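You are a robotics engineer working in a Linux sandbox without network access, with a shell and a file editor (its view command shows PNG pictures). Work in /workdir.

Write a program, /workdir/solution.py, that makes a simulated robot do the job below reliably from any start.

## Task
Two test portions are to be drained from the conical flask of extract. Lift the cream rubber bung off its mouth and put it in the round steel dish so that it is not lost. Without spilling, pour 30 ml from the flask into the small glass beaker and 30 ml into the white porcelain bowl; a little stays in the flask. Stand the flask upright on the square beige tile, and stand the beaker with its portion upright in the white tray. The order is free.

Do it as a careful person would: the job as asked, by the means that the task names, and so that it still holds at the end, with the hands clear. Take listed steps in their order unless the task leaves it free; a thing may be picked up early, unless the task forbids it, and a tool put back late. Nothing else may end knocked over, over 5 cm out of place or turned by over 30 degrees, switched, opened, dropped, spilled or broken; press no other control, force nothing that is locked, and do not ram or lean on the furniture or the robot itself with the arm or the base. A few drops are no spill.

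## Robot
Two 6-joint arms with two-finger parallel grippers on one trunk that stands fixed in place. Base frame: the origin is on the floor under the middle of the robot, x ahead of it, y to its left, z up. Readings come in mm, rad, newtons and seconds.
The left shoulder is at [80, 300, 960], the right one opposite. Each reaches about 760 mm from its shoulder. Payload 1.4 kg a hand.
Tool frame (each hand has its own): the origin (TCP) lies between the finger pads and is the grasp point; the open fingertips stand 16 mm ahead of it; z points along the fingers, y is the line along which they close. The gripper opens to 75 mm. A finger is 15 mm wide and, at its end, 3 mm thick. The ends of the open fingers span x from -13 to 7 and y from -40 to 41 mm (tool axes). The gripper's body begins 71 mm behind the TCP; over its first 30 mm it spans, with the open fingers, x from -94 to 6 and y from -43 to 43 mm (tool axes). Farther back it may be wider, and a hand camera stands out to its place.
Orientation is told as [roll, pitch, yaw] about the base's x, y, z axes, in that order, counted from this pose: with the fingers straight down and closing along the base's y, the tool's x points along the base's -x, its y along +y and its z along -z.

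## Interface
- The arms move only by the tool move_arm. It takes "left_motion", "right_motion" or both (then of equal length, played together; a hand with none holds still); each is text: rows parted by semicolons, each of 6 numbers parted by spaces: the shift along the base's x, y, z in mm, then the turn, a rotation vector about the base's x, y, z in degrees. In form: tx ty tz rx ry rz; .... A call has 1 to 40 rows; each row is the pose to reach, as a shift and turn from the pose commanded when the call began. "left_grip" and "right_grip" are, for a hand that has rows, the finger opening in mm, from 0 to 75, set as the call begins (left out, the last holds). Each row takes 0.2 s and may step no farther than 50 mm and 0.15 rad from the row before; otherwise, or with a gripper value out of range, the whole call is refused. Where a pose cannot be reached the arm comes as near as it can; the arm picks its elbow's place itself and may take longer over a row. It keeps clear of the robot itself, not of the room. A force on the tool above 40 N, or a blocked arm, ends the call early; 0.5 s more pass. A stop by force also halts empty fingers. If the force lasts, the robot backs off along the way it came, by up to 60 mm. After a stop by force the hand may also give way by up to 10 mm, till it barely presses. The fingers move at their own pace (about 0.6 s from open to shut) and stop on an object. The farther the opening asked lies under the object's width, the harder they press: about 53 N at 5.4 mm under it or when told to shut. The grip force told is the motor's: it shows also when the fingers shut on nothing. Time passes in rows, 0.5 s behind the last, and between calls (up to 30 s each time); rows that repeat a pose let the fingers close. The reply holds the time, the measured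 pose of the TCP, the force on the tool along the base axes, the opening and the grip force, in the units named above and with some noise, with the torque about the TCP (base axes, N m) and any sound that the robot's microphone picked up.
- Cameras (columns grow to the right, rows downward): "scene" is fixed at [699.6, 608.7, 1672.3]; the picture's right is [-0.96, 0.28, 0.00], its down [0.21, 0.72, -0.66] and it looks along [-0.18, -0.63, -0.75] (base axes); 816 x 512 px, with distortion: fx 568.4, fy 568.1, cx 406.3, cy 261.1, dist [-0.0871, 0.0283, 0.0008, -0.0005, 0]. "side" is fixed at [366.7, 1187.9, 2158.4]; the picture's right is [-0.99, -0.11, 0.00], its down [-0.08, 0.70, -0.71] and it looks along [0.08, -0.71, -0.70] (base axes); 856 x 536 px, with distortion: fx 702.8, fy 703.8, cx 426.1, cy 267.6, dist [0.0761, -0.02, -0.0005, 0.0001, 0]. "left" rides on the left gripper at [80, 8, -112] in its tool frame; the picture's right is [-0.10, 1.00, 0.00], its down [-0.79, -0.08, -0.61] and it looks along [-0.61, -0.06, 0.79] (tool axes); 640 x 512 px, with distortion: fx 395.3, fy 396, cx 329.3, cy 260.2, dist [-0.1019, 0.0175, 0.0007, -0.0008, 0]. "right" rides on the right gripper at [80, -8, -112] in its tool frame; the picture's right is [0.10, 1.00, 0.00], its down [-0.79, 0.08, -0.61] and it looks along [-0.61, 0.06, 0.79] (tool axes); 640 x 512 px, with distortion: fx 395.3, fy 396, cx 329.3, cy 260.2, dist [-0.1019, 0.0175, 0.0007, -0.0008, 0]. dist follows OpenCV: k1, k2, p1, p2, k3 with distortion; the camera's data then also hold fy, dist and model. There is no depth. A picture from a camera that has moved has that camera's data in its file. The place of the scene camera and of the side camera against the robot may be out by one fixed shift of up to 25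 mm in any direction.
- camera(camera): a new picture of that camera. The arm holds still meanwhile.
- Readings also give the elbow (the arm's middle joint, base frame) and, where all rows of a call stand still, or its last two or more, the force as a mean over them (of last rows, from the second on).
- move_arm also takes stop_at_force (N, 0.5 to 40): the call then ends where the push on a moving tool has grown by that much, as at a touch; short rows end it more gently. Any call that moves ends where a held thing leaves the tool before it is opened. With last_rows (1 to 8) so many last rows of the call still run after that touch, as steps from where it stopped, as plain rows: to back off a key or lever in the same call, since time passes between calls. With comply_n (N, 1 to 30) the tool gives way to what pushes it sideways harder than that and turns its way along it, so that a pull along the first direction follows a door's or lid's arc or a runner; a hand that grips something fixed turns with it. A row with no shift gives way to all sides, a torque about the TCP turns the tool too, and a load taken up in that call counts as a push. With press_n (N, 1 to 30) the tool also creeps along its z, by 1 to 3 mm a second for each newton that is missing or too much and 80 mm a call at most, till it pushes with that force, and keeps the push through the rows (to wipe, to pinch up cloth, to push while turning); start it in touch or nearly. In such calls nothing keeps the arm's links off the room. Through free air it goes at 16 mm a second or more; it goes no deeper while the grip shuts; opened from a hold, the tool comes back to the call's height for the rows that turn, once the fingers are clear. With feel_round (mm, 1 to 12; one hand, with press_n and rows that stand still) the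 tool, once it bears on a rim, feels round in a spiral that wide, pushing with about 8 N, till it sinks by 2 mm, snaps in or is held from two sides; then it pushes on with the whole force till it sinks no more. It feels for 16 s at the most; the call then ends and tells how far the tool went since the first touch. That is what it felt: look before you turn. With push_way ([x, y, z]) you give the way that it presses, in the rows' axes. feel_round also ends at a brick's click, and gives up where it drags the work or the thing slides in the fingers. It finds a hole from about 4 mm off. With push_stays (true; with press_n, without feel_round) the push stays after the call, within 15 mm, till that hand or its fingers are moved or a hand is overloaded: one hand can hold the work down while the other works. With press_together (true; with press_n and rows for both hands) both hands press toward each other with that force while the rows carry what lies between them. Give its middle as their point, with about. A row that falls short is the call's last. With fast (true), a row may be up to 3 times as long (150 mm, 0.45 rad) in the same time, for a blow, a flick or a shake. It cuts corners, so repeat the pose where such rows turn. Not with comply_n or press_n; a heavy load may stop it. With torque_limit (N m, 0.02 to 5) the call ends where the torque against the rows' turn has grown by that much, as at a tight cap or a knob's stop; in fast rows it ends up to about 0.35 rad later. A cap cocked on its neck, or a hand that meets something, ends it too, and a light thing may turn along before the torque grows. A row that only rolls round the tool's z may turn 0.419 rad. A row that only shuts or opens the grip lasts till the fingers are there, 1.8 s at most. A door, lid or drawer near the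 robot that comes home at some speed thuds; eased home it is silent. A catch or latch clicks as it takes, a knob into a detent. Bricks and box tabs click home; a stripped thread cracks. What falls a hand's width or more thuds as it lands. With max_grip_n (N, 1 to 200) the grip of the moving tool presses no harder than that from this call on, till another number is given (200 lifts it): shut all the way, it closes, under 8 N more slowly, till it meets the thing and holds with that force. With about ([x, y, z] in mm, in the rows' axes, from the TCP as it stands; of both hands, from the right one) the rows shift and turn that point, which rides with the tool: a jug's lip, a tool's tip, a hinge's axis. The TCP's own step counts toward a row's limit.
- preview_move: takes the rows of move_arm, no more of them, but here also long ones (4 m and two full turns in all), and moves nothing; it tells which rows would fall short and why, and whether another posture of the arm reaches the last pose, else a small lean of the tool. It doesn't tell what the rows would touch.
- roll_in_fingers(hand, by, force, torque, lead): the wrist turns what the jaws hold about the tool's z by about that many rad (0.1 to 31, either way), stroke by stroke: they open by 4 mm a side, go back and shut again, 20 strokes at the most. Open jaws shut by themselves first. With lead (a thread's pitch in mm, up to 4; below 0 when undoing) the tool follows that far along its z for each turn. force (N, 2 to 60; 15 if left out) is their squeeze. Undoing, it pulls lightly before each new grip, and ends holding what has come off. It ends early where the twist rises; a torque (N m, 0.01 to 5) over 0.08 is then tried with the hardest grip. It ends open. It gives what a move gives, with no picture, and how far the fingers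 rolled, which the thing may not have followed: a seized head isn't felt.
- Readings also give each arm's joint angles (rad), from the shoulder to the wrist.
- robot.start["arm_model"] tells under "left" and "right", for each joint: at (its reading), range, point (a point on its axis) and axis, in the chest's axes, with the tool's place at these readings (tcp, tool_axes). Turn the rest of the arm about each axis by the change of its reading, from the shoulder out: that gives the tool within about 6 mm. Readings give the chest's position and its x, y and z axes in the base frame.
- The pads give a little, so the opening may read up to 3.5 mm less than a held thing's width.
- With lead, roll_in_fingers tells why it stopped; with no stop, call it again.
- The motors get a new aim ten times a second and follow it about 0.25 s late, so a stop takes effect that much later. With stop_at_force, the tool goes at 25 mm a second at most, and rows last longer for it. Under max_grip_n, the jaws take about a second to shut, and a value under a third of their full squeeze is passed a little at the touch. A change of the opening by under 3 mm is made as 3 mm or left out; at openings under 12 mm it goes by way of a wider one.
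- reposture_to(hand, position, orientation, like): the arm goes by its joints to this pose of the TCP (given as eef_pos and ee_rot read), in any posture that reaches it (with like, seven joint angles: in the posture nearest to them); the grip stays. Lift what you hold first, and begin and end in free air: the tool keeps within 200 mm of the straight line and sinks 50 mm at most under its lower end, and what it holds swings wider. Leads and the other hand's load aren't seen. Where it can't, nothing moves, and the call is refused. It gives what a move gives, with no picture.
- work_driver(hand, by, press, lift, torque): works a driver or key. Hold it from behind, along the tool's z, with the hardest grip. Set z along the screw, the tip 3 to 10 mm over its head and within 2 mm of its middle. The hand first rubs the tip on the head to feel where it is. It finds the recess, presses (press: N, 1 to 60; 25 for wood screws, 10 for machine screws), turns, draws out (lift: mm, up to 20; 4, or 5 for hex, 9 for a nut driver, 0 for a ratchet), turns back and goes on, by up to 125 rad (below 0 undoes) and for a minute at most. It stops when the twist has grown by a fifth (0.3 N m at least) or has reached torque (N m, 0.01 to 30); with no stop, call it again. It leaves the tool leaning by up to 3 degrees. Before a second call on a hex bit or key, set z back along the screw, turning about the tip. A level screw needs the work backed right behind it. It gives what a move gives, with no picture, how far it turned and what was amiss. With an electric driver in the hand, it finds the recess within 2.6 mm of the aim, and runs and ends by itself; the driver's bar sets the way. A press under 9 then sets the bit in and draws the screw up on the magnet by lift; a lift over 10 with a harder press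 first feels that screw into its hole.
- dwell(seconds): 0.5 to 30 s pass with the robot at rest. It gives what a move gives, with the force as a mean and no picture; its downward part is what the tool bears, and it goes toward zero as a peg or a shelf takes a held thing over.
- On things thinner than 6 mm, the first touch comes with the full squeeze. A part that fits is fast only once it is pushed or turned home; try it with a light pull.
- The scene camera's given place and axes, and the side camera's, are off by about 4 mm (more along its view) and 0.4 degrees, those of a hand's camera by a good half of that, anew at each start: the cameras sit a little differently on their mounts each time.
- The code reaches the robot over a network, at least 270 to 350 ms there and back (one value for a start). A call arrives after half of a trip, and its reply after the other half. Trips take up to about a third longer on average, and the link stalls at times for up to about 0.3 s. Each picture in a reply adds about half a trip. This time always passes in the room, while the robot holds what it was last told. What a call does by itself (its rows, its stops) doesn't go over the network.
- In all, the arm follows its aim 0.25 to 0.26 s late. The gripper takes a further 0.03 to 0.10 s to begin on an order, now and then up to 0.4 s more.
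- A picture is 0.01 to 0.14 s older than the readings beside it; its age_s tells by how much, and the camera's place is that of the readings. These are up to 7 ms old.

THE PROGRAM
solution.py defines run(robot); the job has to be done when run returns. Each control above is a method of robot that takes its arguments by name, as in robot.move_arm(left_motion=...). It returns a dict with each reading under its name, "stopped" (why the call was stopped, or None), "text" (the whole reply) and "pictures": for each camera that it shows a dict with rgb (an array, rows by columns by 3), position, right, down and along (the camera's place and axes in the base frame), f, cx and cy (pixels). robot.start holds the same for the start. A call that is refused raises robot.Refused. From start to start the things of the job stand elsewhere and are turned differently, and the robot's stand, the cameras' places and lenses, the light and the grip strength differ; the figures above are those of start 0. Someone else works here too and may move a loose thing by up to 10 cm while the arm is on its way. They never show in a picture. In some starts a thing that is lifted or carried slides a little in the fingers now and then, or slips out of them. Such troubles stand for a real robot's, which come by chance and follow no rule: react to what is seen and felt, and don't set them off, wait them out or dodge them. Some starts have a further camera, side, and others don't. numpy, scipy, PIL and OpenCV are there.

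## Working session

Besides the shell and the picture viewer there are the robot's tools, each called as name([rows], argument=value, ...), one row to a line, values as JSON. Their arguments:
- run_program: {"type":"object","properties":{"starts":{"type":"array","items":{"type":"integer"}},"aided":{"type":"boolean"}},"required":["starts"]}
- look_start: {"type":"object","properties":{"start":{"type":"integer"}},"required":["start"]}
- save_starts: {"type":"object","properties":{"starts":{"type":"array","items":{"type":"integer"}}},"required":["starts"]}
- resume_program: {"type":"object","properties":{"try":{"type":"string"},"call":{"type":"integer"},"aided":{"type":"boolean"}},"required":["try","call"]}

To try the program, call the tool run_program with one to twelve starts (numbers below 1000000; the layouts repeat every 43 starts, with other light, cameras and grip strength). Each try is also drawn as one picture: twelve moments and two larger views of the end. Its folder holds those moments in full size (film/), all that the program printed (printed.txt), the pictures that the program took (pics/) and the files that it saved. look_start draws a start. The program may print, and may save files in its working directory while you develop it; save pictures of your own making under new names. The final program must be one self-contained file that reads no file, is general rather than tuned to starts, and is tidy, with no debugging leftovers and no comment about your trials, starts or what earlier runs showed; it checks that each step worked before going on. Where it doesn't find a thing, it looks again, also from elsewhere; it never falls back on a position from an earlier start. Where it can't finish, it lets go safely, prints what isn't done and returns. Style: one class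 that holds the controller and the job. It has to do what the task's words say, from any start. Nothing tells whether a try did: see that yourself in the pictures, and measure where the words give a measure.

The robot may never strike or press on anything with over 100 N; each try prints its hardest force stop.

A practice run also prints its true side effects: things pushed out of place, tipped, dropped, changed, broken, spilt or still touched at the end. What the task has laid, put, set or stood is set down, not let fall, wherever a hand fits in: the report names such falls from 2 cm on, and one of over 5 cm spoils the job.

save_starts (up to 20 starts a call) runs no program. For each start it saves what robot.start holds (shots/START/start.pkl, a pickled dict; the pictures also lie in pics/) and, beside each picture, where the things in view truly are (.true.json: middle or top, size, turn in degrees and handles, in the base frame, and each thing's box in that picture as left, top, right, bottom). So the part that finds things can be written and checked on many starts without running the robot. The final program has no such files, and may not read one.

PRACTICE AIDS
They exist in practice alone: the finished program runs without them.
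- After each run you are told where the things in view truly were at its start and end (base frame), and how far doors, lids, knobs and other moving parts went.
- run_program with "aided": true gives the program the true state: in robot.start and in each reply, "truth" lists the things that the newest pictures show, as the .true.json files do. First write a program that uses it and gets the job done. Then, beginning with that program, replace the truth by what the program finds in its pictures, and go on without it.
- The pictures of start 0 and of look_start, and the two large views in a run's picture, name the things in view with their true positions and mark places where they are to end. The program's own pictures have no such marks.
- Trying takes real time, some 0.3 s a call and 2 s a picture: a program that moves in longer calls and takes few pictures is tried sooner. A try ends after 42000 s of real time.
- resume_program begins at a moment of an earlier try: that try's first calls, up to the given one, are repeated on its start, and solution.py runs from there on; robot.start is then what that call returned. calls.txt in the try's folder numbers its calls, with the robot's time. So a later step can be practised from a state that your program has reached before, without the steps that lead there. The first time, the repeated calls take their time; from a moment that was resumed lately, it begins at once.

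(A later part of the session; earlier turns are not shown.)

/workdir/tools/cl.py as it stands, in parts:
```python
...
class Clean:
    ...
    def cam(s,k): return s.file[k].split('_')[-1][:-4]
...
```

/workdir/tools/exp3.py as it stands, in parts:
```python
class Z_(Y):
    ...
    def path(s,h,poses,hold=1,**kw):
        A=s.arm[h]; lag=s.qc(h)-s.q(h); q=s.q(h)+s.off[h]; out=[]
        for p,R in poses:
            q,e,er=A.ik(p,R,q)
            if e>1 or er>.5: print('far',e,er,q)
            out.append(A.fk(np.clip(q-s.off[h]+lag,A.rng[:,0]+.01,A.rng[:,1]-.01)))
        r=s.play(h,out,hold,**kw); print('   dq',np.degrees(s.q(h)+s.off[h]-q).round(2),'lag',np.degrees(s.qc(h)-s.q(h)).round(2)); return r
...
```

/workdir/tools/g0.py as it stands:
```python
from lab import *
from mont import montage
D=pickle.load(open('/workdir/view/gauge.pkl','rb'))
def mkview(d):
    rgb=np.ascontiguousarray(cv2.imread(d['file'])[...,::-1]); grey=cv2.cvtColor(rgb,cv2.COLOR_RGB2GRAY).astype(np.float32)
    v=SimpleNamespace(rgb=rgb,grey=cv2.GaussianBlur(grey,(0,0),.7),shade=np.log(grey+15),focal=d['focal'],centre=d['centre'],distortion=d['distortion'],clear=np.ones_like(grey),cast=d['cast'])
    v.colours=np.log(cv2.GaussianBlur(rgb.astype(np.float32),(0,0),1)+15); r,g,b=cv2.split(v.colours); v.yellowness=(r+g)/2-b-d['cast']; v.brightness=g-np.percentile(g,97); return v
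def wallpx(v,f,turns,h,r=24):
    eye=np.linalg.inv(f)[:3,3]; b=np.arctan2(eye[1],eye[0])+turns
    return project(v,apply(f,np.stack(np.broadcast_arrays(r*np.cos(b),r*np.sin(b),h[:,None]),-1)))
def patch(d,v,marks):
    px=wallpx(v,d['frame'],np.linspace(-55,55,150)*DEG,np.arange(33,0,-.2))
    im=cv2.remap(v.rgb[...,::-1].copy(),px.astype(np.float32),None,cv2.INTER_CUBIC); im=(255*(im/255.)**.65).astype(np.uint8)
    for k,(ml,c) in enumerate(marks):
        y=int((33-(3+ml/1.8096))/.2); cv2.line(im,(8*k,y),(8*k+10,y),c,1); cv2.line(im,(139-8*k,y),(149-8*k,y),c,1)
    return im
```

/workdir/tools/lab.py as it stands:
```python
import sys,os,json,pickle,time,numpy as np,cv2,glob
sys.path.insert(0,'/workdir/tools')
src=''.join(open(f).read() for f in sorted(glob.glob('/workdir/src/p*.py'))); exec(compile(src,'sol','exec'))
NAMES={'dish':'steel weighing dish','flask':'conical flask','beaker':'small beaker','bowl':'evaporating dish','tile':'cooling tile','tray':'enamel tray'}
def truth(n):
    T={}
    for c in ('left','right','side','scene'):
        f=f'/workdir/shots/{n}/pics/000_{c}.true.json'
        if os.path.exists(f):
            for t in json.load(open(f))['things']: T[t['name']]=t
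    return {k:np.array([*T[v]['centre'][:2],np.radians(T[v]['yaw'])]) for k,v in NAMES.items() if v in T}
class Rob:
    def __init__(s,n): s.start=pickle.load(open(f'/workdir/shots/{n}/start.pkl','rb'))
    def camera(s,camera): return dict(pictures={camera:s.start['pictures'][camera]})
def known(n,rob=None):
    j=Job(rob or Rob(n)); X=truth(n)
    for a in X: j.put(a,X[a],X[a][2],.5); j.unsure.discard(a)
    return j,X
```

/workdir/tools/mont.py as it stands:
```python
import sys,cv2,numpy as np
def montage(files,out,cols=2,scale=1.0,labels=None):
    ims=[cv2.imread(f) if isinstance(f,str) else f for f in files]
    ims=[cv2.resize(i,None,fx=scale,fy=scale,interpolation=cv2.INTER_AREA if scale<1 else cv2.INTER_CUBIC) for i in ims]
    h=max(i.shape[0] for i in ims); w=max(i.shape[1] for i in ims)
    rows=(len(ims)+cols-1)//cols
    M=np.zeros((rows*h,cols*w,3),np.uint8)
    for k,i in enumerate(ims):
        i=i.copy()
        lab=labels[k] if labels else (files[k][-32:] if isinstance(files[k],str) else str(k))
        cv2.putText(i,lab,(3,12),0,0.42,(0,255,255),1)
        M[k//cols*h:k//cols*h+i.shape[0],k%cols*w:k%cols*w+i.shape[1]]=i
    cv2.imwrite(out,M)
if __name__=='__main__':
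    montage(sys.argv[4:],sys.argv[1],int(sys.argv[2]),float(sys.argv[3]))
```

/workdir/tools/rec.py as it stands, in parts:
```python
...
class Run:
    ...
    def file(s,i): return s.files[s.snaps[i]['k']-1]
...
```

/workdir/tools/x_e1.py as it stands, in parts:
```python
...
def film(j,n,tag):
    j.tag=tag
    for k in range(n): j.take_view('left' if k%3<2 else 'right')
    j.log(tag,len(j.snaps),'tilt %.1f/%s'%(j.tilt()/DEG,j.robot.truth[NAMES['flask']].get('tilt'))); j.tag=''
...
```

```bash
cd /workdir && cat src/p5_pour.py src/p6_work.py
```

```text
    # ------------------------------------------------------------ pouring

    def pour_pose(self, plan, tilt, grip=None):
        """The tool's pose for a tilt of the flask, with the lip as low over the vessel as the hand allows."""
        grip = self.in_hand("flask") if grip is None else grip
        radius, rim = BULK[plan.vessel][0]
        axes = rotation(UP * plan.heading) @ rotation([0, tilt, 0]) @ rotation(-UP * plan.side)
        lip = rotation(UP * plan.heading) @ [-SETBACK[plan.vessel], 0, rim + max(LEAST_FALL, 205 * np.cos(tilt) - 6)]
        flask = pose(lip - axes @ [LIP_RADIUS * np.cos(plan.side), LIP_RADIUS * np.sin(plan.side), FLASK_HEIGHT], axes)
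        tool = flask @ np.linalg.inv(grip)
        x, y, z, size = np.vstack([moved_balls(tool, hand_balls(held_width("flask", grip))),
                                   moved_balls(flask, thing_balls("flask"))]).T
        floor = np.clip(rim - 2 * (np.hypot(x, y) - size - radius - 2), 5, rim) + RIM_GAP
        return shifted(tool, plan.spot + UP * (max((floor + size - z).max(), 0) + plan.rise))

    def pour_poses(self, plan, grip=None):
        """Poses along the whole of a pour."""
        return [self.pour_pose(plan, tilt, grip) for tilt in (*WAY_TILTS, LAST_TILT[plan.vessel])]

    def fall(self, plan, grip):
        """How high the lip is over the vessel's rim while the extract runs."""
        mouth = apply(self.pour_pose(plan, LAST_TILT[plan.vessel] - 5 * DEG, grip) @ grip, UP * FLASK_HEIGHT)
        return mouth[2] - LIP_RADIUS - plan.spot[2] - BULK[plan.vessel][0][1]

    def pour_plans(self, vessel, grip, margin=6, highest=40):
        """The ways to tip the flask over a vessel that the right arm can follow to the end, the best first."""
        ahead = self.heading("right", self.spot(vessel))
        kinds = [SimpleNamespace(vessel=vessel, spot=self.spot(vessel), heading=0, side=side * DEG, rise=rise)
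                 for side in POUR_SIDES for rise in (0, 5, 11, 18)]
        for kind in kinds:
            kind.fall = round(self.fall(kind, grip), 1)
            kind.flaw = 0.025 * kind.fall + 0.15 * (kind.side < 0)
        for kind in sorted(kinds, key=lambda kind: kind.flaw):
            for turn in (0, 12, -12, 25, -25, 40, -40, 55, -55) if kind.fall <= highest else ():
                plan = SimpleNamespace(**{**vars(kind), "heading": ahead + kind.side + turn * DEG})
                if self.clear_path("right", self.pour_poses(plan, grip), margin, [vessel], ("flask", grip), POUR_SLACK):
                    yield plan

    def lookouts(self, plan, grip):
        """Poses from which the left hand's camera can read the level during a pour, as (flaw, pose), best first."""
        goals = self.pour_poses(plan, grip)
        path = self.solve_all("right", goals, self.seed("right", goals[0][:3, 3]))
        busy, blocking = (self.swept("right", part, ("flask", grip)) for part in (path, path[-2:]))
        target = plan.spot + UP * 17
        if plan.vessel == "bowl":
            blocking = np.vstack([blocking, moved_balls(self.where("beaker"), thing_balls("beaker"))])
        wall = ring(24 if plan.vessel == "beaker" else 33, 0, 0, 36)
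        choices = []
        for distance in (290, 320, 350, 380, 420):
            for rank, elevation in enumerate(WATCH_ANGLES[plan.vessel]):
                for turn in range(-75, 46, 15):
                    goal = self.vantage("left", target, distance, elevation * DEG, turn * DEG)
                    eye = (goal @ self.arms["left"].mount)[:3, 3]
                    side = facing(wall, eye - target)
                    read = wall[side > 0.7 if plan.vessel == "beaker" else side < 0.2, :3] + target
                    choices.append((distance / 1000 + 0.05 * rank - in_sight(eye, read, blocking).mean() + 0.74, goal))
        for flaw, goal in sorted(choices, key=lambda choice: choice[0]):
            angles = self.solve("left", goal, self.seed("left", goal[:3, 3]), SLACK) if flaw < 0.7 else None
            if angles is not None and self.room("left", [angles], ["arm", "flask"]) > 25:
                balls = self.swept("left", [angles])
                if apart(balls, busy) > ARM_GAP + 15 and not ((balls[:, 0] > 610) & (balls[:, 1] > 260)).any():
                    yield flaw, goal

    def plan_pour(self, vessel, grip):
        """Ways to pour into a vessel with a good view of its level, the best first."""
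        ranked = []
        for plan in islice(self.pour_plans(vessel, grip), 16):
            if len(ranked) > 2 and min(flaw for flaw, _ in ranked) < plan.flaw + 0.15:
                break
            ranked += [(flaw + plan.flaw, plan) for flaw, _ in islice(self.lookouts(plan, grip), 1)]
        return [plan for _, plan in sorted(ranked, key=lambda entry: entry[0])]

    def on_target(self, plan, covered=False):
        """Look; whether the vessel stands where a plan has it. Only then is the plan's aim refined."""
        stayed = self.stays(plan.vessel, *HANDS, covered=covered)
        if not stayed or np.linalg.norm(self.spot(plan.vessel) - plan.spot) > ASTRAY:
            return False
        plan.spot = self.spot(plan.vessel)
        return True

    def take_position(self, vessel, tried):
        """Hold the flask upright over a vessel, with the left hand's camera on it; gives the plan, or None."""
        for _ in range(5):
            self.withdraw("left")
            grip = self.in_hand("flask")
            plans = self.plan_pour(vessel, grip)
            if not plans:
                return None
            plan = plans[tried % len(plans)]
            lookouts = [goal for _, goal in islice(self.lookouts(plan, grip), 8)]
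            arrived = self.travel("right", self.pour_pose(plan, 0))
            stayed = self.on_target(plan)
            self.check_hold("right")
            if arrived and stayed:
                arrived = any(self.travel("left", goal) for goal in lookouts)
                stayed = self.on_target(plan)
            if not stayed:
                self.look_again(vessel)
                continue
            plan.path = self.solve_all("right", self.pour_poses(plan))
            if arrived and plan.path is not None:
                return plan
            tried += 1
        return None

    def tilt(self):
        return np.arccos(np.clip(self.where("flask")[2, 2], -1, 1))

    def make_way(self):
        """If the left arm has just held up the right one, move it a little further off; whether that was done."""
        steps = [(0, 25, 0), (0, 0, 25), (25, 0, 0)] if "meet the other arm" in self.reply["text"] else []
        return any(self.travel("left", shifted(self.tool("left"), step)) for step in steps)

    def tip(self, plan, tilt, speed):
        """Tip the flask about its lip."""
        for _ in range(3):
            tilts = np.linspace(self.tilt(), tilt, int(abs(tilt - self.tilt()) / (4 * DEG)) + 2)[1:]
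            path = self.solve_all("right", [self.pour_pose(plan, value) for value in tilts])
            if path is not None and self.run_path("right", path, speed):
                return True
            if not self.make_way():
                break
        return False

    def tip_on(self, plan, tilt, step, ease):
        """Tip the flask a little further. The motors' aims move on as they are, so no joint turns back.

        The arm rises as the flask grows lighter, and a stream from higher up splashes; so the shoulder
        also eases the mouth toward its planned height, by so many mm at the most.
        """
        arm = self.arms["right"]
        path = self.solve_all("right", [self.pour_pose(plan, tilt), self.pour_pose(plan, tilt + step)])
        if path is None:
            return False
        mouth = apply(self.where("flask"), UP * FLASK_HEIGHT)
        planned = apply(self.pour_pose(plan, self.tilt()) @ self.in_hand("flask"), UP * FLASK_HEIGHT)
        _, points, axes = chain(arm, self.angles("right"))
        change = path[1] - path[0]
        change[1] += np.clip(0.9 * (planned - mouth)[2], -ease, ease / 2) / np.cross(axes[1], mouth - points[1])[2]
        return self.send("right", [arm.aim + share * change for share in (0.3, 0.7, 1)]) or self.make_way()

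    def tip_back(self, plan):
        """Cut off the stream and right the flask, if need be along the joint path that was planned."""
        self.tip(plan, max(self.tilt() - 25 * DEG, 0), 18)
        if not self.tip(plan, 0, 22):
            self.run_path("right", [angles for angles, tilt in zip(plan.path, WAY_TILTS) if tilt <= self.tilt()][::-1])

    def gauge(self, vessel):
        """What a vessel holds (ml), as the left hand's camera reads it."""
        view = self.take_view("left")
        frame = self.relative(view, vessel)
        frame = fitted(view, contour(vessel, np.linalg.inv(frame)[:3, 3], filled=True), frame)
        return volume(vessel, beaker_level(view, frame) if vessel == "beaker" else bowl_level(view, frame))

    def measure(self, vessel):
        """What a vessel holds once the stream has run out and the waves have died down."""
        self.reply = self.robot.dwell(seconds=3)
        return np.median([self.gauge(vessel) for _ in range(3)])

    def lean(self, plan):
        """Tip the flask to where it is about to run; whether it and the vessel are then where they should be."""
        for short, speed, covered in ((28, 18, False), (12, 10, True)):
            arrived = self.tip(plan, self.brink - short * DEG, speed)
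            stayed = self.on_target(plan, covered)
            self.check_hold("right")
            if not (arrived and stayed):
                return False
        return True

    def dose(self, plan):
        """Tip on until the vessel holds a portion, in steps that shrink with what is missing.

        Gives whether the flow stalled: the flask is tipped as far as it may be, and that was not enough.
        """
        vessel, unseen = plan.vessel, 0.0
        tilt = self.brink + 0.5 * (PORTION - self.portions[vessel]) / YIELD - 2 * DEG
        tipped = self.tip(plan, tilt, 10) and self.tip_on(plan, tilt, 0, 7)
        for _ in range(12):
            self.brink = self.tilt()
            amount = self.portions[vessel] = self.measure(vessel)
            if amount + 0.7 * unseen > PORTION - 0.8 or not tipped:
                return False
            freed = np.clip(0.7 * (PORTION - amount - unseen), 1, 9 if amount else 13)
            if tilt + freed / YIELD > (MOST_TILT if amount else LAST_TILT)[vessel]:
                break
            tipped = self.tip_on(plan, tilt, freed / YIELD, 0.4 * freed)
            tilt, unseen = tilt + freed / YIELD, UNSEEN[vessel] * (freed + 0.4 * unseen)
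        return True

    def pour(self, vessel):
        """Pour a portion into a vessel, check it at rest and top it up; whether there is no more to be done.

        A flow that stalls may mean that the flask has turned in the fingers. So the flask counts as
        empty only when a top-up brings nothing either.
        """
        arm, plan = self.arms["right"], None
        for tried in range(4):
            plan = plan or self.take_position(vessel, tried)
            if plan is None:
                break
            before = self.portions[vessel]
            self.brink = np.clip(self.brink, FIRST_TILT, FIRST_TILT + 3 * DEG + sum(self.portions.values()) / YIELD)
            try:
                ready = self.lean(plan)
                stalled = ready and self.dose(plan)
            finally:
                if arm.held:
                    arm.weight -= 0.01 * (self.portions[vessel] - before)
                    self.tip_back(plan)
            if not ready:
                plan = None
                continue
            amount = self.portions[vessel] = self.measure(vessel)
            if amount >= PORTION - 3 or (stalled and 0 < before and amount < before + 2):
                self.due.remove(vessel)
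                break
            self.look("right")
            self.check_hold("right")
            if stalled:
                raise InterruptedError("too little ran out of the flask")
        self.withdraw("left")
        return vessel not in self.due

    def drain(self):
        """Pour what is due from the held flask, then stand it on the tile."""
        return all(self.pour(vessel) for vessel in list(self.due)) and self.stand("right", "tile")

    # ------------------------------------------------------------ making room

    def pours_with(self, grip):
        """Whether the right hand, holding the flask so, can do the pours that are due and reach the tile."""
        if not firm(grip):
            return False
        for vessel in self.due:
            plans = islice(self.pour_plans(vessel, grip, 8, self.highest_fall), 6)
            if not any(next(self.lookouts(plan, grip), None) for plan in plans):
                return False
        return self.plan_stand("right", "flask", grip, self.spots_on("tile", "flask")) is not None

    def hand_for_bung(self, ignore=()):
        """A hand that can take the bung and reach into the dish with it, or None."""
        for hand in ("right", "left"):
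            if self.plan_grasp(hand, "bung", lambda grip: self.plan_stow(hand, grip) is not None, ignore):
                return hand
        return None

    def flask_at_hand(self, suits=None, ignore=()):
        """Whether the bung can be taken, if it is still on, and then the flask by the right hand."""
        return ((not self.capped or self.hand_for_bung(ignore) is not None)
                and self.plan_grasp("right", "flask", suits, ignore) is not None)

    def fits_tray(self, grip):
        return self.plan_stand("left", "beaker", grip, self.spots_on("tray", "beaker")) is not None

    def workable(self):
        return (self.flask_at_hand(self.pours_with)
                and self.plan_grasp("left", "beaker", self.fits_tray, ["flask"]) is not None)

    def bare(self, views, spot, radius):
        """Whether some picture shows nothing but the dark bench round a spot."""
        disc = np.vstack([ring(share * radius, 0, 0, 48)[:, :3] for share in np.linspace(0.1, 1, 16)]) + spot
        for view in views:
            pixels = project(view, apply(np.linalg.inv(self.eye(view)), disc))
            if sample(view.clear, pixels).mean() > 0.97 and sample(view.brightness, pixels).max() < -0.7:
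                return True
        return False

    def free_spots(self, name, views):
        """Bare places on the bench for a thing, the nearest first."""
        (near, _), (right, left) = WORK_AREA
        spots = np.array([[x, y, self.bench()] for x in range(near + 100, 780, 25)
                          for y in range(right + 200, left - 200, 25)])
        radius = BULK[name][0][0]
        for other in set(STANDING) - {name}:
            spots = spots[footprint_distance(other, self.where(other), spots) > radius + 25]
        distances = np.linalg.norm(spots - self.spot(name), axis=1)
        spots = spots[distances > 35][np.argsort(distances[distances > 35])]
        return [spot for spot in spots if self.bare(views, spot, radius + 10)]

    def holds_if(self, name, spot, test):
        """The outcome of a test, were a thing standing at spot."""
        anchor = self.anchor[name]
        self.anchor[name] = shifted(anchor, spot - self.spot(name))
        outcome = test()
        self.anchor[name] = anchor
        return outcome

    def shift_thing(self, name, test):
        """Move a thing to the nearest bare place where the test holds, with either hand; whether that was tried."""
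        hands = sorted(HANDS, key=lambda hand: np.linalg.norm(self.spot(name) - self.arms[hand].points[0]))
        hands = ([hand for hand in hands if self.plan_grasp(hand, name, firm)]
                 or [hand for hand in hands if self.plan_grasp(hand, name, least=4)][:1])
        for spot in self.free_spots(name, self.look(*HANDS)) if hands else ():
            if not all(self.holds_if(name, spot + shift, test) for shift in ([0, 0, 0], [8, 8, 0], [-8, -8, 0])):
                continue
            for hand in hands:
                def suits(grip):
                    return self.plan_stand(hand, name, grip, [spot]) is not None

                if self.plan_grasp(hand, name, suits, least=4):
                    self.carry(hand, name, lambda: self.stand(hand, None, [spot]), suits)
                    self.withdraw(hand)
                    return True
        return False

    def free_flask(self, suits, least):
        """Move the beaker if it keeps both hands from a grip on the flask that suits; whether that was tried."""
        def free(ignore=()):
            return any(self.plan_grasp(hand, "flask", suits, ignore, least) for hand in HANDS)

        return not free() and free(["beaker"]) and self.shift_thing("beaker", free)

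    def arrange(self):
        """Move the flask into the right hand's reach and the beaker out of its way, as far as needed."""
        for _ in range(6):
            if self.workable():
                return
            for hand in HANDS:
                self.withdraw(hand)
            if self.flask_at_hand(None, ["beaker"]) and self.shift_thing("beaker", self.workable):
                continue
            if self.free_flask(firm, 7) or self.free_flask(None, 7) or self.free_flask(None, 4):
                continue
            if not (self.shift_thing("flask", self.workable) or self.shift_thing("flask", self.flask_at_hand)):
                return

    # ------------------------------------------------------------ the job

    def placed(self, name):
        """Whether a thing was last seen standing where it belongs, with all its foot."""
        goal = GOALS[name]
        if self.support[name] != goal or self.holder(name) or name in self.unsure:
            return False
        return name == "bung" or footprint_distance(goal, self.where(goal), self.spot(name)) < 4 - BULK[name][0][0]

    def undone(self):
        """What is still to do, in words."""
        return ([f"the {name} is not in its place on the {GOALS[name]}" for name in GOALS if not self.placed(name)]
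                + [f"the {vessel} holds {amount:.0f} ml" for vessel, amount in self.portions.items()
                   if abs(amount - PORTION) > 4])

    def unstop(self):
        for _ in range(4):
            if self.capped and not self.hand_for_bung():
                self.arrange()
            hand = self.hand_for_bung() or "right"
            self.carry(hand, "bung", lambda: self.stow_bung(hand))
            if self.placed("bung"):
                del self.anchor["bung"]
                return

    def share_out(self):
        for _ in range(4):
            if self.capped or self.support["bung"] == "flask":
                return
            if self.due:
                self.arrange()
            self.carry("right", "flask", self.drain, self.pours_with)
            if self.placed("flask") and not self.due:
                return
            self.highest_fall += 2

    def serve(self):
        for _ in range(4):
            self.carry("left", "beaker", lambda: self.stand("left", "tray"), self.fits_tray)
            if self.placed("beaker"):
                return

    def clear_hands(self):
        for hand in HANDS:
            if self.arms[hand].held:
                self.attempt(lambda: self.set_down(hand))
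            if not self.arms[hand].held:
                self.withdraw(hand)

    def work(self):
        """Do the job, step by step; a step that can't be done is told and left."""
        for step in (self.survey, self.unstop, self.share_out, self.serve, self.clear_hands):
            stuck = step != self.survey and (self.unsure - {"bung"} or any(arm.held for arm in self.arms.values()))
            try:
                if step == self.clear_hands or not stuck:
                    step()
            except (RuntimeError, self.robot.Refused) as trouble:
                print(f"given up: {trouble}")
        amounts = " and ".join(f"{amount:.0f} ml in the {vessel}" for vessel, amount in self.portions.items())
        print("not done: " + "; ".join(self.undone()) if self.undone() else f"done, with {amounts}")
```

```bash
cd /workdir && cat tools/h36.py; echo ------; cat tools/cl.py; echo -----; cat tools/h22.py; echo ----; cat tools/h18.py; echo ----; cat tools/h25.py; echo ---; cat tools/c6.py; ls runs | tail -15
```

```text
from cl import *
c=Clean('035',63843); j=c.job(); j.capped=False; j.unsure.add('flask'); ims=[];labs=[]
print(j.cast)
for k in [k for k in c.file if 236<k<275 and not (c.calls[k-2][3]=='dwell')]:
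    v=c.view(j,k); j.fuse([v],['tray','tile','bowl','dish'])
    pts,nr,kd=j.outline(v,'tile',j.relative(v,'tile'))
    e=[np.ravel(evidence(v,pts[kd==x][None],nr[kd==x],kd[kd==x],1.5)).round(2) for x in (STEP,BEIGE)]
    px=project(v,pts); m=(kd==BEIGE)&(sample(v.clear,px)>.5)
    print(k,v.camera,j.backing(v,'tile').round(2),e,'yellow %.3f bright %.2f'%(np.median(sample(v.yellowness,px)[m]),np.median(sample(v.brightness,px)[m])) if m.any() else '')
    if 249<=k<=256 and v.camera!='left':
        im=v.rgb[...,::-1].copy()
        for p,cl in zip(px,sample(v.clear,px)): cv2.circle(im,(int(p[0]),int(p[1])),1,(0,255,0) if cl>.5 else (0,0,255),-1)
        if v.camera in HANDS: im=cv2.resize(im[::-1,::-1],(420,336))
        else: im=cv2.resize(cv2.getRectSubPix(im,(140,112),tuple(map(float,px.mean(0)))),(420,336),interpolation=cv2.INTER_CUBIC)
        ims.append(im); labs.append('%d %s'%(k,v.camera))
montage(ims,'/workdir/view/a.png',3,1,labs)
------
from lab import *
from mont import montage
from crop import *
class Clean:
    def __init__(s,run,n):
        s.n=n; s.dir=f'/workdir/runs/{run}_start{n}'; s.start=Rob(n).start
        s.calls=[l.split() for l in open(s.dir+'/calls.txt') if l.split() and l.split()[0].isdigit()]
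        F=sorted(glob.glob(s.dir+'/pics/*.png'),key=lambda f:int(os.path.basename(f).split('_')[0])); F=[f for f in F if not os.path.basename(f).startswith('000_')]
        C=[int(c[0]) for c in s.calls if c[3]=='camera']; assert len(C)==len(F),(len(C),len(F)); s.file=dict(zip(C,F))
        s.rests=[int(c[0]) for c in s.calls if c[3]=='dwell']
    def pic(s,k):
        d=json.load(open(s.file[k][:-3]+'json')); d['rgb']=cv2.imread(s.file[k])[...,::-1]; return d
    def cam(s,k): return s.file[k].split('_')[-1][:-4]
    def camera(s,camera): return dict(pictures={camera:s.cur})
    def job(s):
        j,X=known(s.n,s); j.reply=dict(j.reply)
        for k in sorted(s.file)[:4]:
            if s.cam(k) not in j.cast:
                v=s.view(j,k)
                if v.camera in HANDS: j.check_mount(v)
                j.fuse([v],STANDING)
        return j
    def view(s,j,k):
        s.cur=s.pic(k); c=s.cam(k)
        if c in HANDS:
            a=j.arms[c]; T=camera_pose(s.cur)@np.linalg.inv(a.told_mount); q0=j.readings(c); q,ok=solve_arm(a,T,j.seed(c,T[:3,3]))
            r=np.zeros(7); r[JOINTS]=q; j.reply[c+'_joint angles']=r; j.loosen(c+' joints',0.5*DEG*np.sqrt(np.linalg.norm(q-q0))); j.loosen(c,np.array([1,1,1,0,0,0])*np.sqrt(np.linalg.norm(q-q0)))
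        return j.take_view(c)
-----
import glob,os,json,re,sys
for run in sys.argv[1:]:
  for d in sorted(glob.glob(f'/workdir/runs/{run}_*')):
    calls=[l.split() for l in open(d+'/calls.txt') if l.split() and l.split()[0].isdigit()]
    F=sorted(glob.glob(d+'/pics/*.png'),key=lambda f:int(os.path.basename(f).split('_')[0])); F=[f for f in F if not os.path.basename(f).startswith('000_')]
    C=[int(c[0]) for c in calls if c[3]=='camera']; file=dict(zip(C,F))
    s=''.join({'scene':'S','side':'','left':'l','right':'r'}[file[int(c[0])].split('_')[-1][:-4]] if c[3]=='camera' else {'move_arm':'.','dwell':'d'}[c[3]] for c in calls)
    s=s.replace('Slr','B').replace('Sl','L').replace('Sr','R').replace('dlll','g')
    s=re.sub(r'\.{3,}',lambda m:str(len(m.group())),s)
    print(d.split('start')[-1].rjust(5),calls[-1][1].rjust(6),s)
----
from lab import *
from mont import montage
ims=[];labs=[]
for run in sys.argv[1:]:
    for d in sorted(glob.glob(f'/workdir/runs/{run}_*')):
        f=sorted(glob.glob(d+'/pics/*_left.png'),key=lambda f:int(os.path.basename(f).split('_')[0]))[-1]
        ims.append(cv2.imread(f)[0:230,160:520][::-1,::-1].copy()); labs.append(os.path.basename(d))
montage(ims,'/workdir/view/a.png',4,.9,labs)
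----
from g0 import *
from cl import Clean
ves=sys.argv[1]; ims=[];labs=[]
for run in sys.argv[2:]:
    D=pickle.load(open('/workdir/view/gauge%s.pkl'%run,'rb'))
    for w in sorted({d['name'] for d in D}):
        L=[d for d in D if d['name']==w and d['ves']==ves]; c=Clean(run,int(w[9:])); k0=int(L[0]['tag'].split()[0]); p0=np.array(c.pic(k0)['position'])
        ks=[k for k in c.file if k0-30<k<k0 and c.cam(k)=='left' and np.linalg.norm(np.array(json.load(open(c.file[k][:-3]+'json'))['position'])-p0)<1]
        f=lambda p:cv2.GaussianBlur(np.log(cv2.imread(p).astype(np.float32).mean(2)+15),(0,0),1)
        d=np.mean([f(x['file']) for x in L[-3:]],0)-f(c.file[min(ks)]); d-=cv2.medianBlur(np.clip(d*300+128,0,255).astype(np.uint8),41).astype(np.float32)/300-128/300
        im=np.clip(128+d*900,0,255).astype(np.uint8)[0:250,130:550][::-1,::-1]
        ims.append(cv2.cvtColor(im,cv2.COLOR_GRAY2BGR)); labs.append(w)
montage(ims,'/workdir/view/a.png',3,1,labs)
---
from cl import *
run=sys.argv[1]; D=[]
for d in sorted(glob.glob(f'/workdir/runs/{run}_*')):
    n=int(d.split('start')[1]); R=Clean(run,n); j=R.job(); last=None; groups=[]
    for r in R.rests:
        p=np.array(R.pic(r+1)['position'])
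        if last is None or np.linalg.norm(p-last)>3: groups.append([])
        groups[-1].append(r); last=p
    T={int(c[0]):float(c[1]) for c in R.calls}
    for g in groups:
        v=R.view(j,g[-1]+1); j.portions['beaker']=30; j.fuse([v],['tray','tile','bowl','dish'])
        if j.presence([v],'beaker')[0]<.3 and g is groups[0]: j.unsure.add('flask'); print(n,'refind',j.find([v],'beaker',WORK_AREA,.3))
        j.fuse([v],['beaker'])
        ves=min(('beaker','bowl'),key=lambda x:np.linalg.norm(project(v,apply(j.relative(v,x),UP*17))-[340,125]))
        e=np.linalg.inv(j.relative(v,ves))[:3,3]-UP*17
        print(n,ves,'d%d e%d'%(np.linalg.norm(e),np.degrees(np.arcsin(e[2]/np.linalg.norm(e)))),end=': ')
        for r in g:
            rest=R.calls[r-3][3]=='move_arm' and R.calls[r-2][3]=='move_arm'; print('R'*rest,end='')
            for k in (r+1,r+2,r+3):
                v=R.view(j,k); fr=j.relative(v,ves); f=fitted(v,contour(ves,np.linalg.inv(fr)[:3,3],filled=True),fr); x=volume(ves,(beaker_level if ves=='beaker' else bowl_level)(v,f))
                D.append(dict(name=f'{run}_start{n}',ves=ves,rest=rest,tag='%d %d'%(k,r),file=R.file[k],frame=f,prior=fr,cast=j.cast['left'],focal=v.focal,centre=v.centre,distortion=v.distortion,old=x)); print('%.0f'%x,end=' ')
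            print('|',end=' ')
        print()
pickle.dump(D,open(f'/workdir/view/gauge{run}.pkl','wb'))
033_start74679
033_start74954
033_start7755
033_start80285
033_start88352
035_start14815
035_start37299
035_start4645
035_start52301
035_start59867
035_start63843
035_start68971
035_start69133
035_start71134
035_start9412
```

```bash
cd /workdir/tools && export OMP_NUM_THREADS=1 OPENBLAS_NUM_THREADS=1 && (time python c6.py 035) 2>&1 | tail -40; python h22.py 035; python h18.py 035
```

```text
14815 beaker d353 e37: R0 0 0 | 0 0 26 | 19 19 18 | 28 28 28 | 30 30 30 | R28 29 28 | 
14815 bowl d325 e47: R0 11 0 | 15 13 15 | 22 24 21 | 26 26 27 | 26 26 27 | 30 30 30 | R31 31 31 | 
37299 beaker d345 e38: R0 0 0 | 0 0 0 | 17 17 17 | 24 23 24 | 30 31 31 | R30 30 29 | 
37299 bowl d349 e47: R9 3 3 | 13 13 14 | 24 20 19 | 27 28 26 | R30 31 30 | 
4645 beaker d348 e33: R0 0 0 | 0 0 0 | 19 21 20 | 25 25 24 | 28 28 28 | 30 30 31 | R29 29 29 | 
4645 bowl d346 e41: R6 6 4 | 15 14 14 | 22 21 21 | 24 25 26 | 27 28 28 | R31 30 31 | 
52301 beaker d353 e37: R0 0 0 | 0 0 0 | 22 22 22 | 28 28 28 | 28 27 27 | 32 32 32 | R30 31 31 | 
52301 bowl d322 e41: R0 0 0 | 10 6 7 | 16 15 15 | 23 23 21 | 26 30 26 | 31 31 31 | R31 31 32 | 
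59867 beaker d350 e38: R0 0 0 | 0 0 0 | 19 21 20 | 24 23 23 | 29 30 31 | R30 29 30 | 
59867 bowl d324 e47: R21 11 0 | 9 7 10 | 19 19 20 | 24 24 25 | 28 27 28 | R32 33 33 | 
63843 beaker d293 e37: R0 0 0 | 0 0 0 | 17 18 18 | 24 24 25 | 30 30 30 | R28 28 28 | 
63843 bowl d325 e47: R3 0 0 | 10 10 11 | 19 18 20 | 28 26 29 | R30 30 30 | 
68971 beaker d351 e37: R0 0 0 | 0 0 0 | 23 23 21 | 30 30 30 | R29 29 29 | 
68971 bowl d319 e47: R0 0 0 | 3 0 8 | 5 5 5 | 18 19 16 | 21 22 21 | 29 29 29 | R30 30 30 | 
69133 beaker d360 e38: R0 0 0 | 15 0 0 | 21 24 23 | 29 30 27 | 32 32 32 | R31 31 31 | 
69133 bowl d360 e41: R0 0 0 | 7 9 10 | 12 14 15 | 23 23 21 | 28 24 26 | 26 25 25 | 35 36 36 | R34 34 34 | 
71134 beaker d352 e38: R0 0 0 | 0 0 0 | 0 0 0 | 17 17 17 | 23 26 25 | 28 29 29 | 32 32 32 | R30 31 30 | 
71134 bowl d351 e47: R0 15 2 | 11 12 14 | 20 20 21 | 31 30 30 | R31 31 32 | 
9412 beaker d349 e37: R0 0 0 | 0 0 0 | 20 21 20 | 23 23 24 | 30 31 32 | R31 31 31 | 
9412 bowl d317 e47: R0 0 0 | 14 12 14 | 22 21 20 | 26 24 27 | 32 29 31 | R32 32 32 | 

real	0m28.770s
user	0m27.618s
sys	0m0.637s
14815  486.7 ..BBB.L.L.L.L4L.B.L5L..R.R.R.R4R.B.R7R.R.R.R.R6R.B.B.B.B..g.g.g.g.g..g..B.B.B.B..g.g.g.g.g.g..g..B.R5R..L.L.L.L6L.B.L5L.
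37299  373.9 ..B.R.R.R.R5R.B.R8R.R.R.R.R6R.B.B.B.B..g.g.g.g.g..g..B.B.B.B..g.g.g.g..g..B.R6R..L.L.L.L4L.B.L3L.
 4645  401.6 ..B..B.R.R.R.R3R.B.R6R.R.R.R.R6R.B.B.B.B..g.g.g.g.g.g..g..B.B.B.B..g.g.g.g.g..g..B.R7R..L.L.L.L3L.B.L5L.
52301  531.5 ..B..B..BB.L.L.L.L6L.B.L5L..R.R.R.R3R.B.R8R.R.R.R.R6R.B.B.B.B..g.g.g.g.g.g..g..B.B.B.B..g.g.g.g.g.g..g..B.R5R..L.L.L.L6L.B.L6L.
59867  515.5 ..BB.L.L.L.L4L.B.L5L..R.R.R.R5B.R.R.R.R5R.B.R6R.R.R.R.R6R.B.B.B.B..g.g.g.g.g..g..B.B.B.B..g.g.g.g.g..g..B.R5R..L.L.L.L5L.B.L6L.
63843  931.6 ..B.L.L.L.L4L.B.L7L.B.L.L.L.L5B.L.L.L.L6L.B.L5L..R.R.R.R6R.B.B.B.B..g.g.g.g.g..g..B.B.B.B..g.g.g.g..g..B.R..B.B.R..B.B.R..B.B.R..BB.R5R.R.R.R.R6RB.R5R.R.R.R.R5R.B.R..B.B.R..B.B.R..B.B.R..BB.R6R.R.R.R.R5R.B.R..B.B.R..B.B.R..B.B.R..BB.R6R..L.L.L.L3L.B.L7L..
68971  441.3 ..B.L.L.L.L5L.B.L7L..R.R.R.R3RB.R7R.R.R.R.R6R.B.B.B.B..g.g.g.g..g..B.B.B.B..g.g.g.g.g.g..g..B.R5R..L.L.L.L6L.B.L7L.
69133  544.2 ..BB.L.L.L.L6L.B.L5L..R.R.R.R5B.R.R.R.R5B.R.R.R.R3R.B.R8R.R.R.R.R4R.B.B.B.B..g.g.g.g.g..g..B.B.B.B..g.g.g.g.g.g.g..g..B.R5R..L.L.L.L3L.B.L5L.
71134  513.5 ..B.L.L.L.L6L.B.L8L..R.R.R.R6R.B.B.B.B..g.g.g.g.g.g.g..g..B.B.B4B.R7R.R.R.R.R4R.B.B.B.B..g.g.g.g..g..B.R5R..L.L.L.L3L.B.L5L.
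 9412  479.9 ..B.L.L.L.L4L.B.L6L.B.L.L.L.L6L.B.L6L..R.R.R.R6R.B.B.B.B..g.g.g.g.g..g..B.B.B.B..g.g.g.g.g..g..B.R5R..L.L.L.L6L.B.L5L.
```

View /workdir/view/a.png

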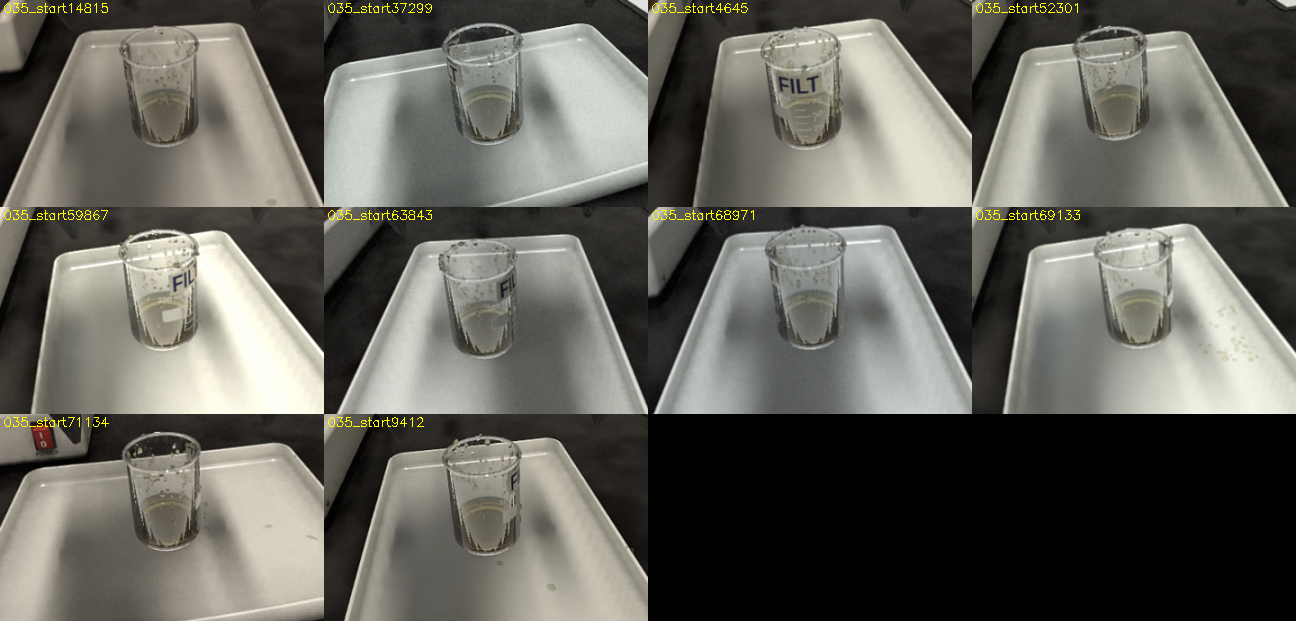

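```bash
cd /workdir/tools && export OMP_NUM_THREADS=1 OPENBLAS_NUM_THREADS=1 && python h25.py beaker 035; cat ../runs/035_start69133/printed.txt; ls ../runs/035_start69133 ../runs/035_start69133/film
```

```text
done, with 31 ml in the beaker and 34 ml in the bowl
../runs/035_start69133:
calls.txt
film
film.png
pics
printed.txt
solution.py

../runs/035_start69133/film:
00_0s.png
01_55s.png
02_93s.png
03_146s.png
04_199s.png
05_265s.png
06_293s.png
07_372s.png
08_446s.png
09_498s.png
10_519s.png
11_544s.png
```

View /workdir/view/a.png

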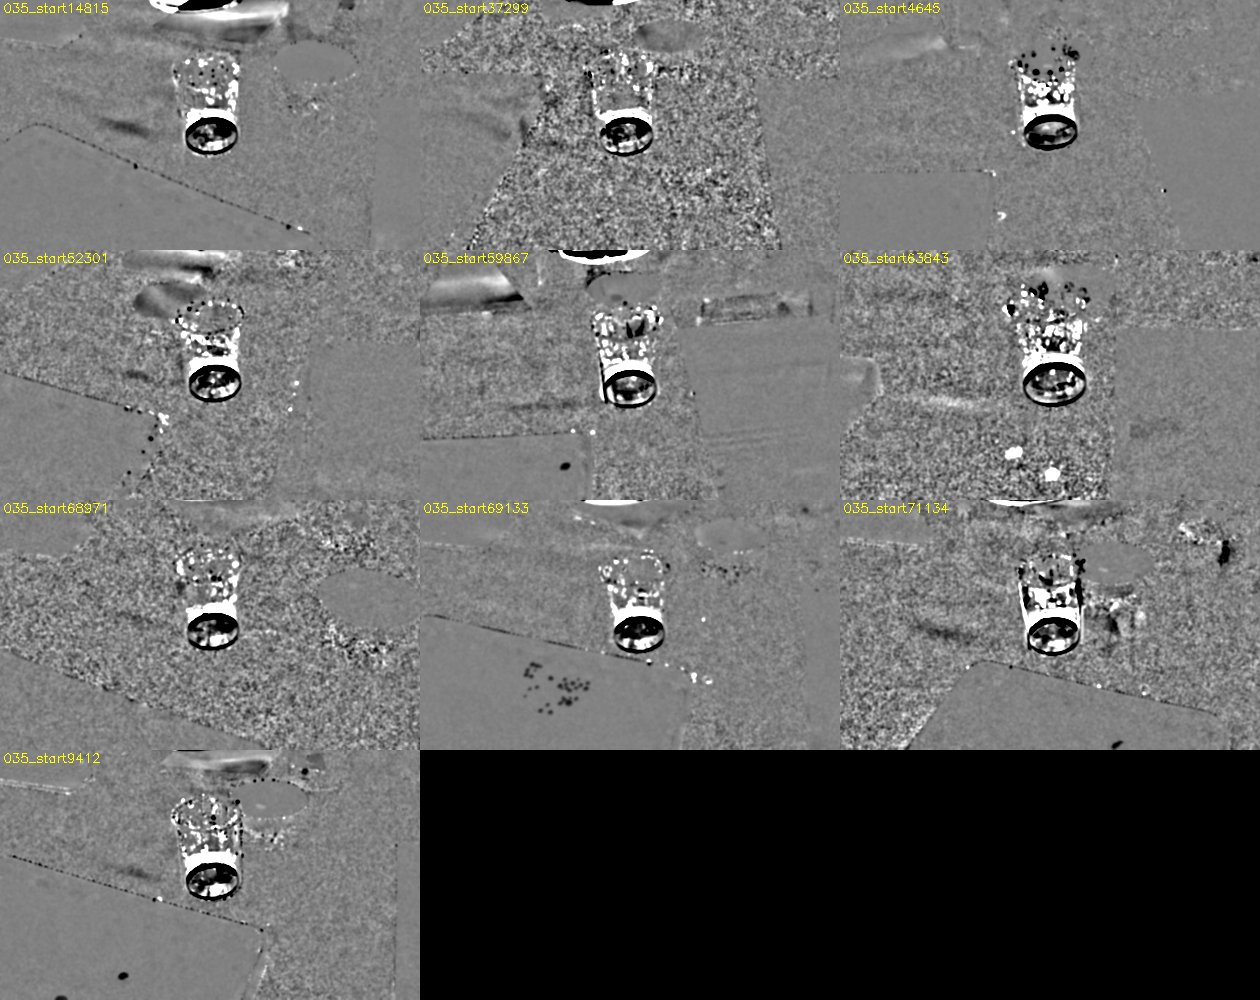

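```bash
cd /workdir/tools && cat > h37.py <<'EOF'
from lab import *
from mont import montage
ims=[];labs=[]
for run in sys.argv[1:]:
    for d in sorted(glob.glob(f'/workdir/runs/{run}_*')):
        f=sorted(glob.glob(d+'/film/*.png'))[-1]
        im=cv2.imread(f); print(im.shape)
        ims.append(im); labs.append(os.path.basename(d))
cv2.imwrite('/workdir/view/a.png',ims[0])
EOF
python h37.py 035; python -c "
import cv2; print(cv2.imread('/workdir/runs/035_start9412/film.png').shape)"
```

```text
(400, 640, 3)
(400, 640, 3)
(400, 640, 3)
(400, 640, 3)
(400, 640, 3)
(400, 640, 3)
(400, 640, 3)
(400, 640, 3)
(400, 640, 3)
(400, 640, 3)
(1000, 1280, 3)
```

View /workdir/view/a.png

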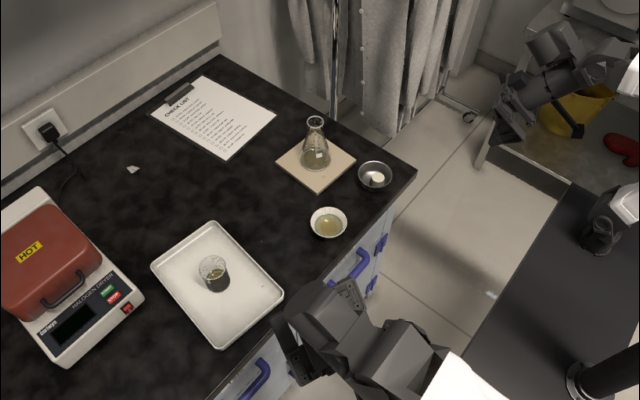

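```bash
cd /workdir/tools && cat > h37.py <<'EOF'
from lab import *
from mont import montage
ims=[];labs=[]
for run in sys.argv[1:]:
    for d in sorted(glob.glob(f'/workdir/runs/{run}_*')):
        f=sorted(glob.glob(d+'/film/*.png'))[-1]
        ims.append(cv2.imread(f)[70:380,120:450].copy()); labs.append(os.path.basename(d))
montage(ims,'/workdir/view/a.png',4,.98,labs)
EOF
python h37.py 035
```

```text
(no output)
```

View /workdir/view/a.png

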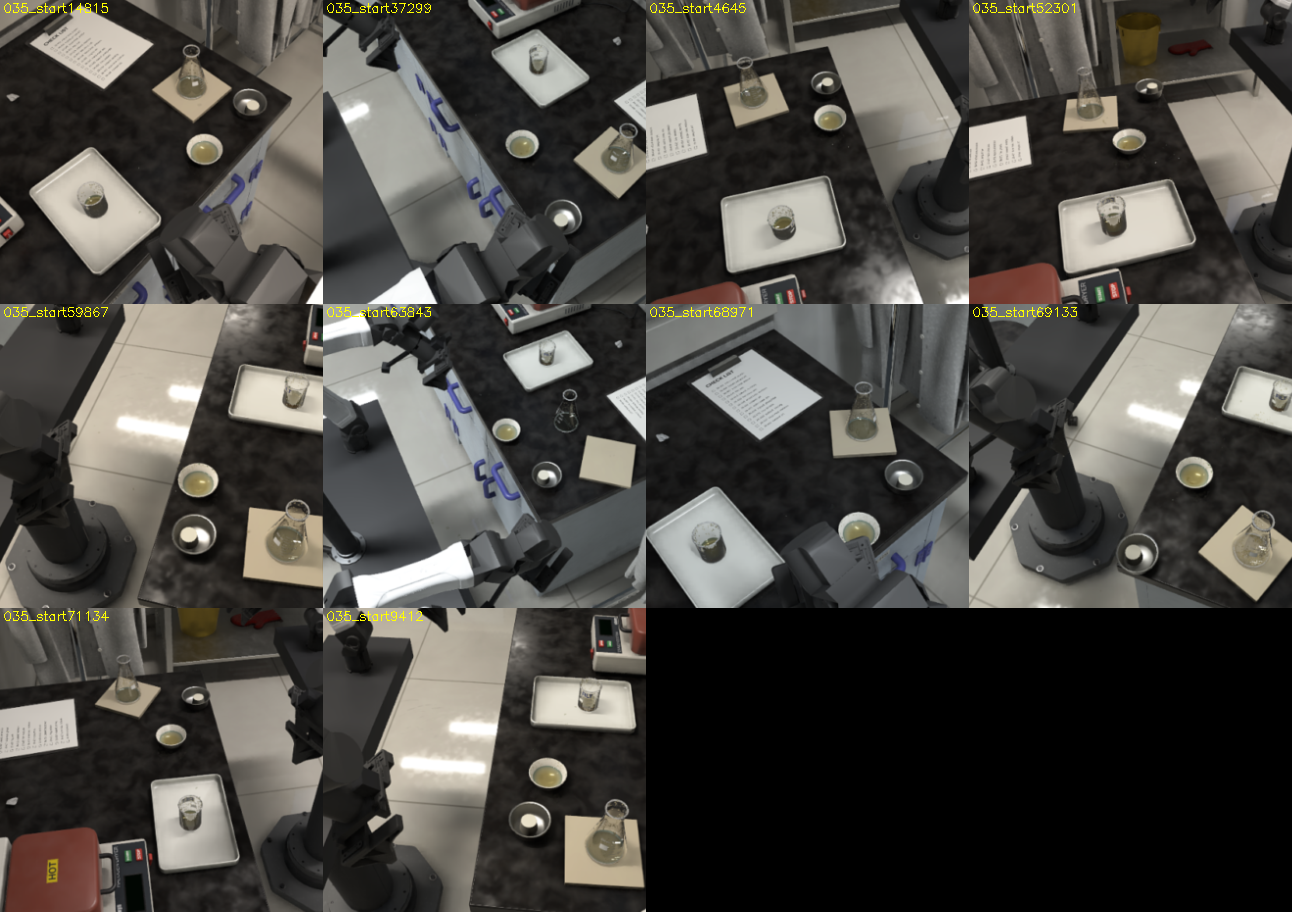

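```bash
cd /workdir/tools && export OMP_NUM_THREADS=1 OPENBLAS_NUM_THREADS=1 && cat > h38.py <<'EOF'
from cl import *
ims=[];labs=[]
for d in sorted(glob.glob(f'/workdir/runs/{sys.argv[1]}_*')):
    f=sorted(glob.glob(d+'/pics/*_right.png'),key=lambda f:int(os.path.basename(f).split('_')[0]))
    c=Clean(sys.argv[1],int(d.split('start')[1]))
    ks=[k for k in sorted(c.file) if c.cam(k)=='right' and not (k-1 in c.file and c.cam(k-1)=='left')]
    ims.append(cv2.imread(c.file[ks[-1]])[0:330,0:640][::-1,::-1].copy()); labs.append(os.path.basename(d))
montage(ims,'/workdir/view/a.png',3,.67,labs)
EOF
python h38.py 035; cat h23.py; grep -n "def settle" -A22 ../src/p3_move.py
```

```text
from g0 import *
D=pickle.load(open('/workdir/view/gauge%s.pkl'%sys.argv[1],'rb'))
ims=[];labs=[]
for w in sys.argv[2:]:
    for d in [d for d in D if d['name']==sys.argv[1]+'_start'+w][::3]:
        im=cv2.imread(d['file'])[0:300,110:570][::-1,::-1]; im=(255*(im/255.)**.65).astype(np.uint8)
        ims.append(im.copy()); labs.append('%s %s %.0f'%(d['ves'],d['tag'],d['old']))
montage(ims,'/workdir/view/a.png',3,.95,labs)
124:    def settle(self, hand, goal, within=1.5):
125-        """Correct the tool's pose until it is within so many mm of goal or is held up; gives what is left."""
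126-        error = np.full(6, np.inf)
127-        for attempt in range(4):
128-            before, error = error, gap(goal, self.tool(hand))
129-            left = max(np.linalg.norm(error[:3]), 150 * np.linalg.norm(error[3:]))
130-            held_up = left > 7 and np.linalg.norm((error - before)[:3]) < 0.3 * left
131-            angles = self.solve(hand, goal)
132-            if left < within or held_up or attempt == 3 or angles is None:
133-                return left
134-            self.follow(hand, np.linspace(self.angles(hand), angles, 3 + int(left / 10))[1:])
135-
136-    def route(self, hand, goal, margin=15, ignore=()):
137-        """A joint path to goal that keeps clear of everything, or None."""
138-        base, start = self.arms[hand].points[0], self.tool(hand)
139-        end = self.solve(hand, goal)
140-        if end is None:
141-            return None
142-        here, there = (self.room(hand, [angles], ignore) - 2 for angles in (self.angles(hand), end))
143-        margin = min(margin, here, max(there, 3))
144-
145-        def drawn_back(frame, height, pull):
146-            out = (frame[:3, 3] - base) * [1, 1, 0]
```

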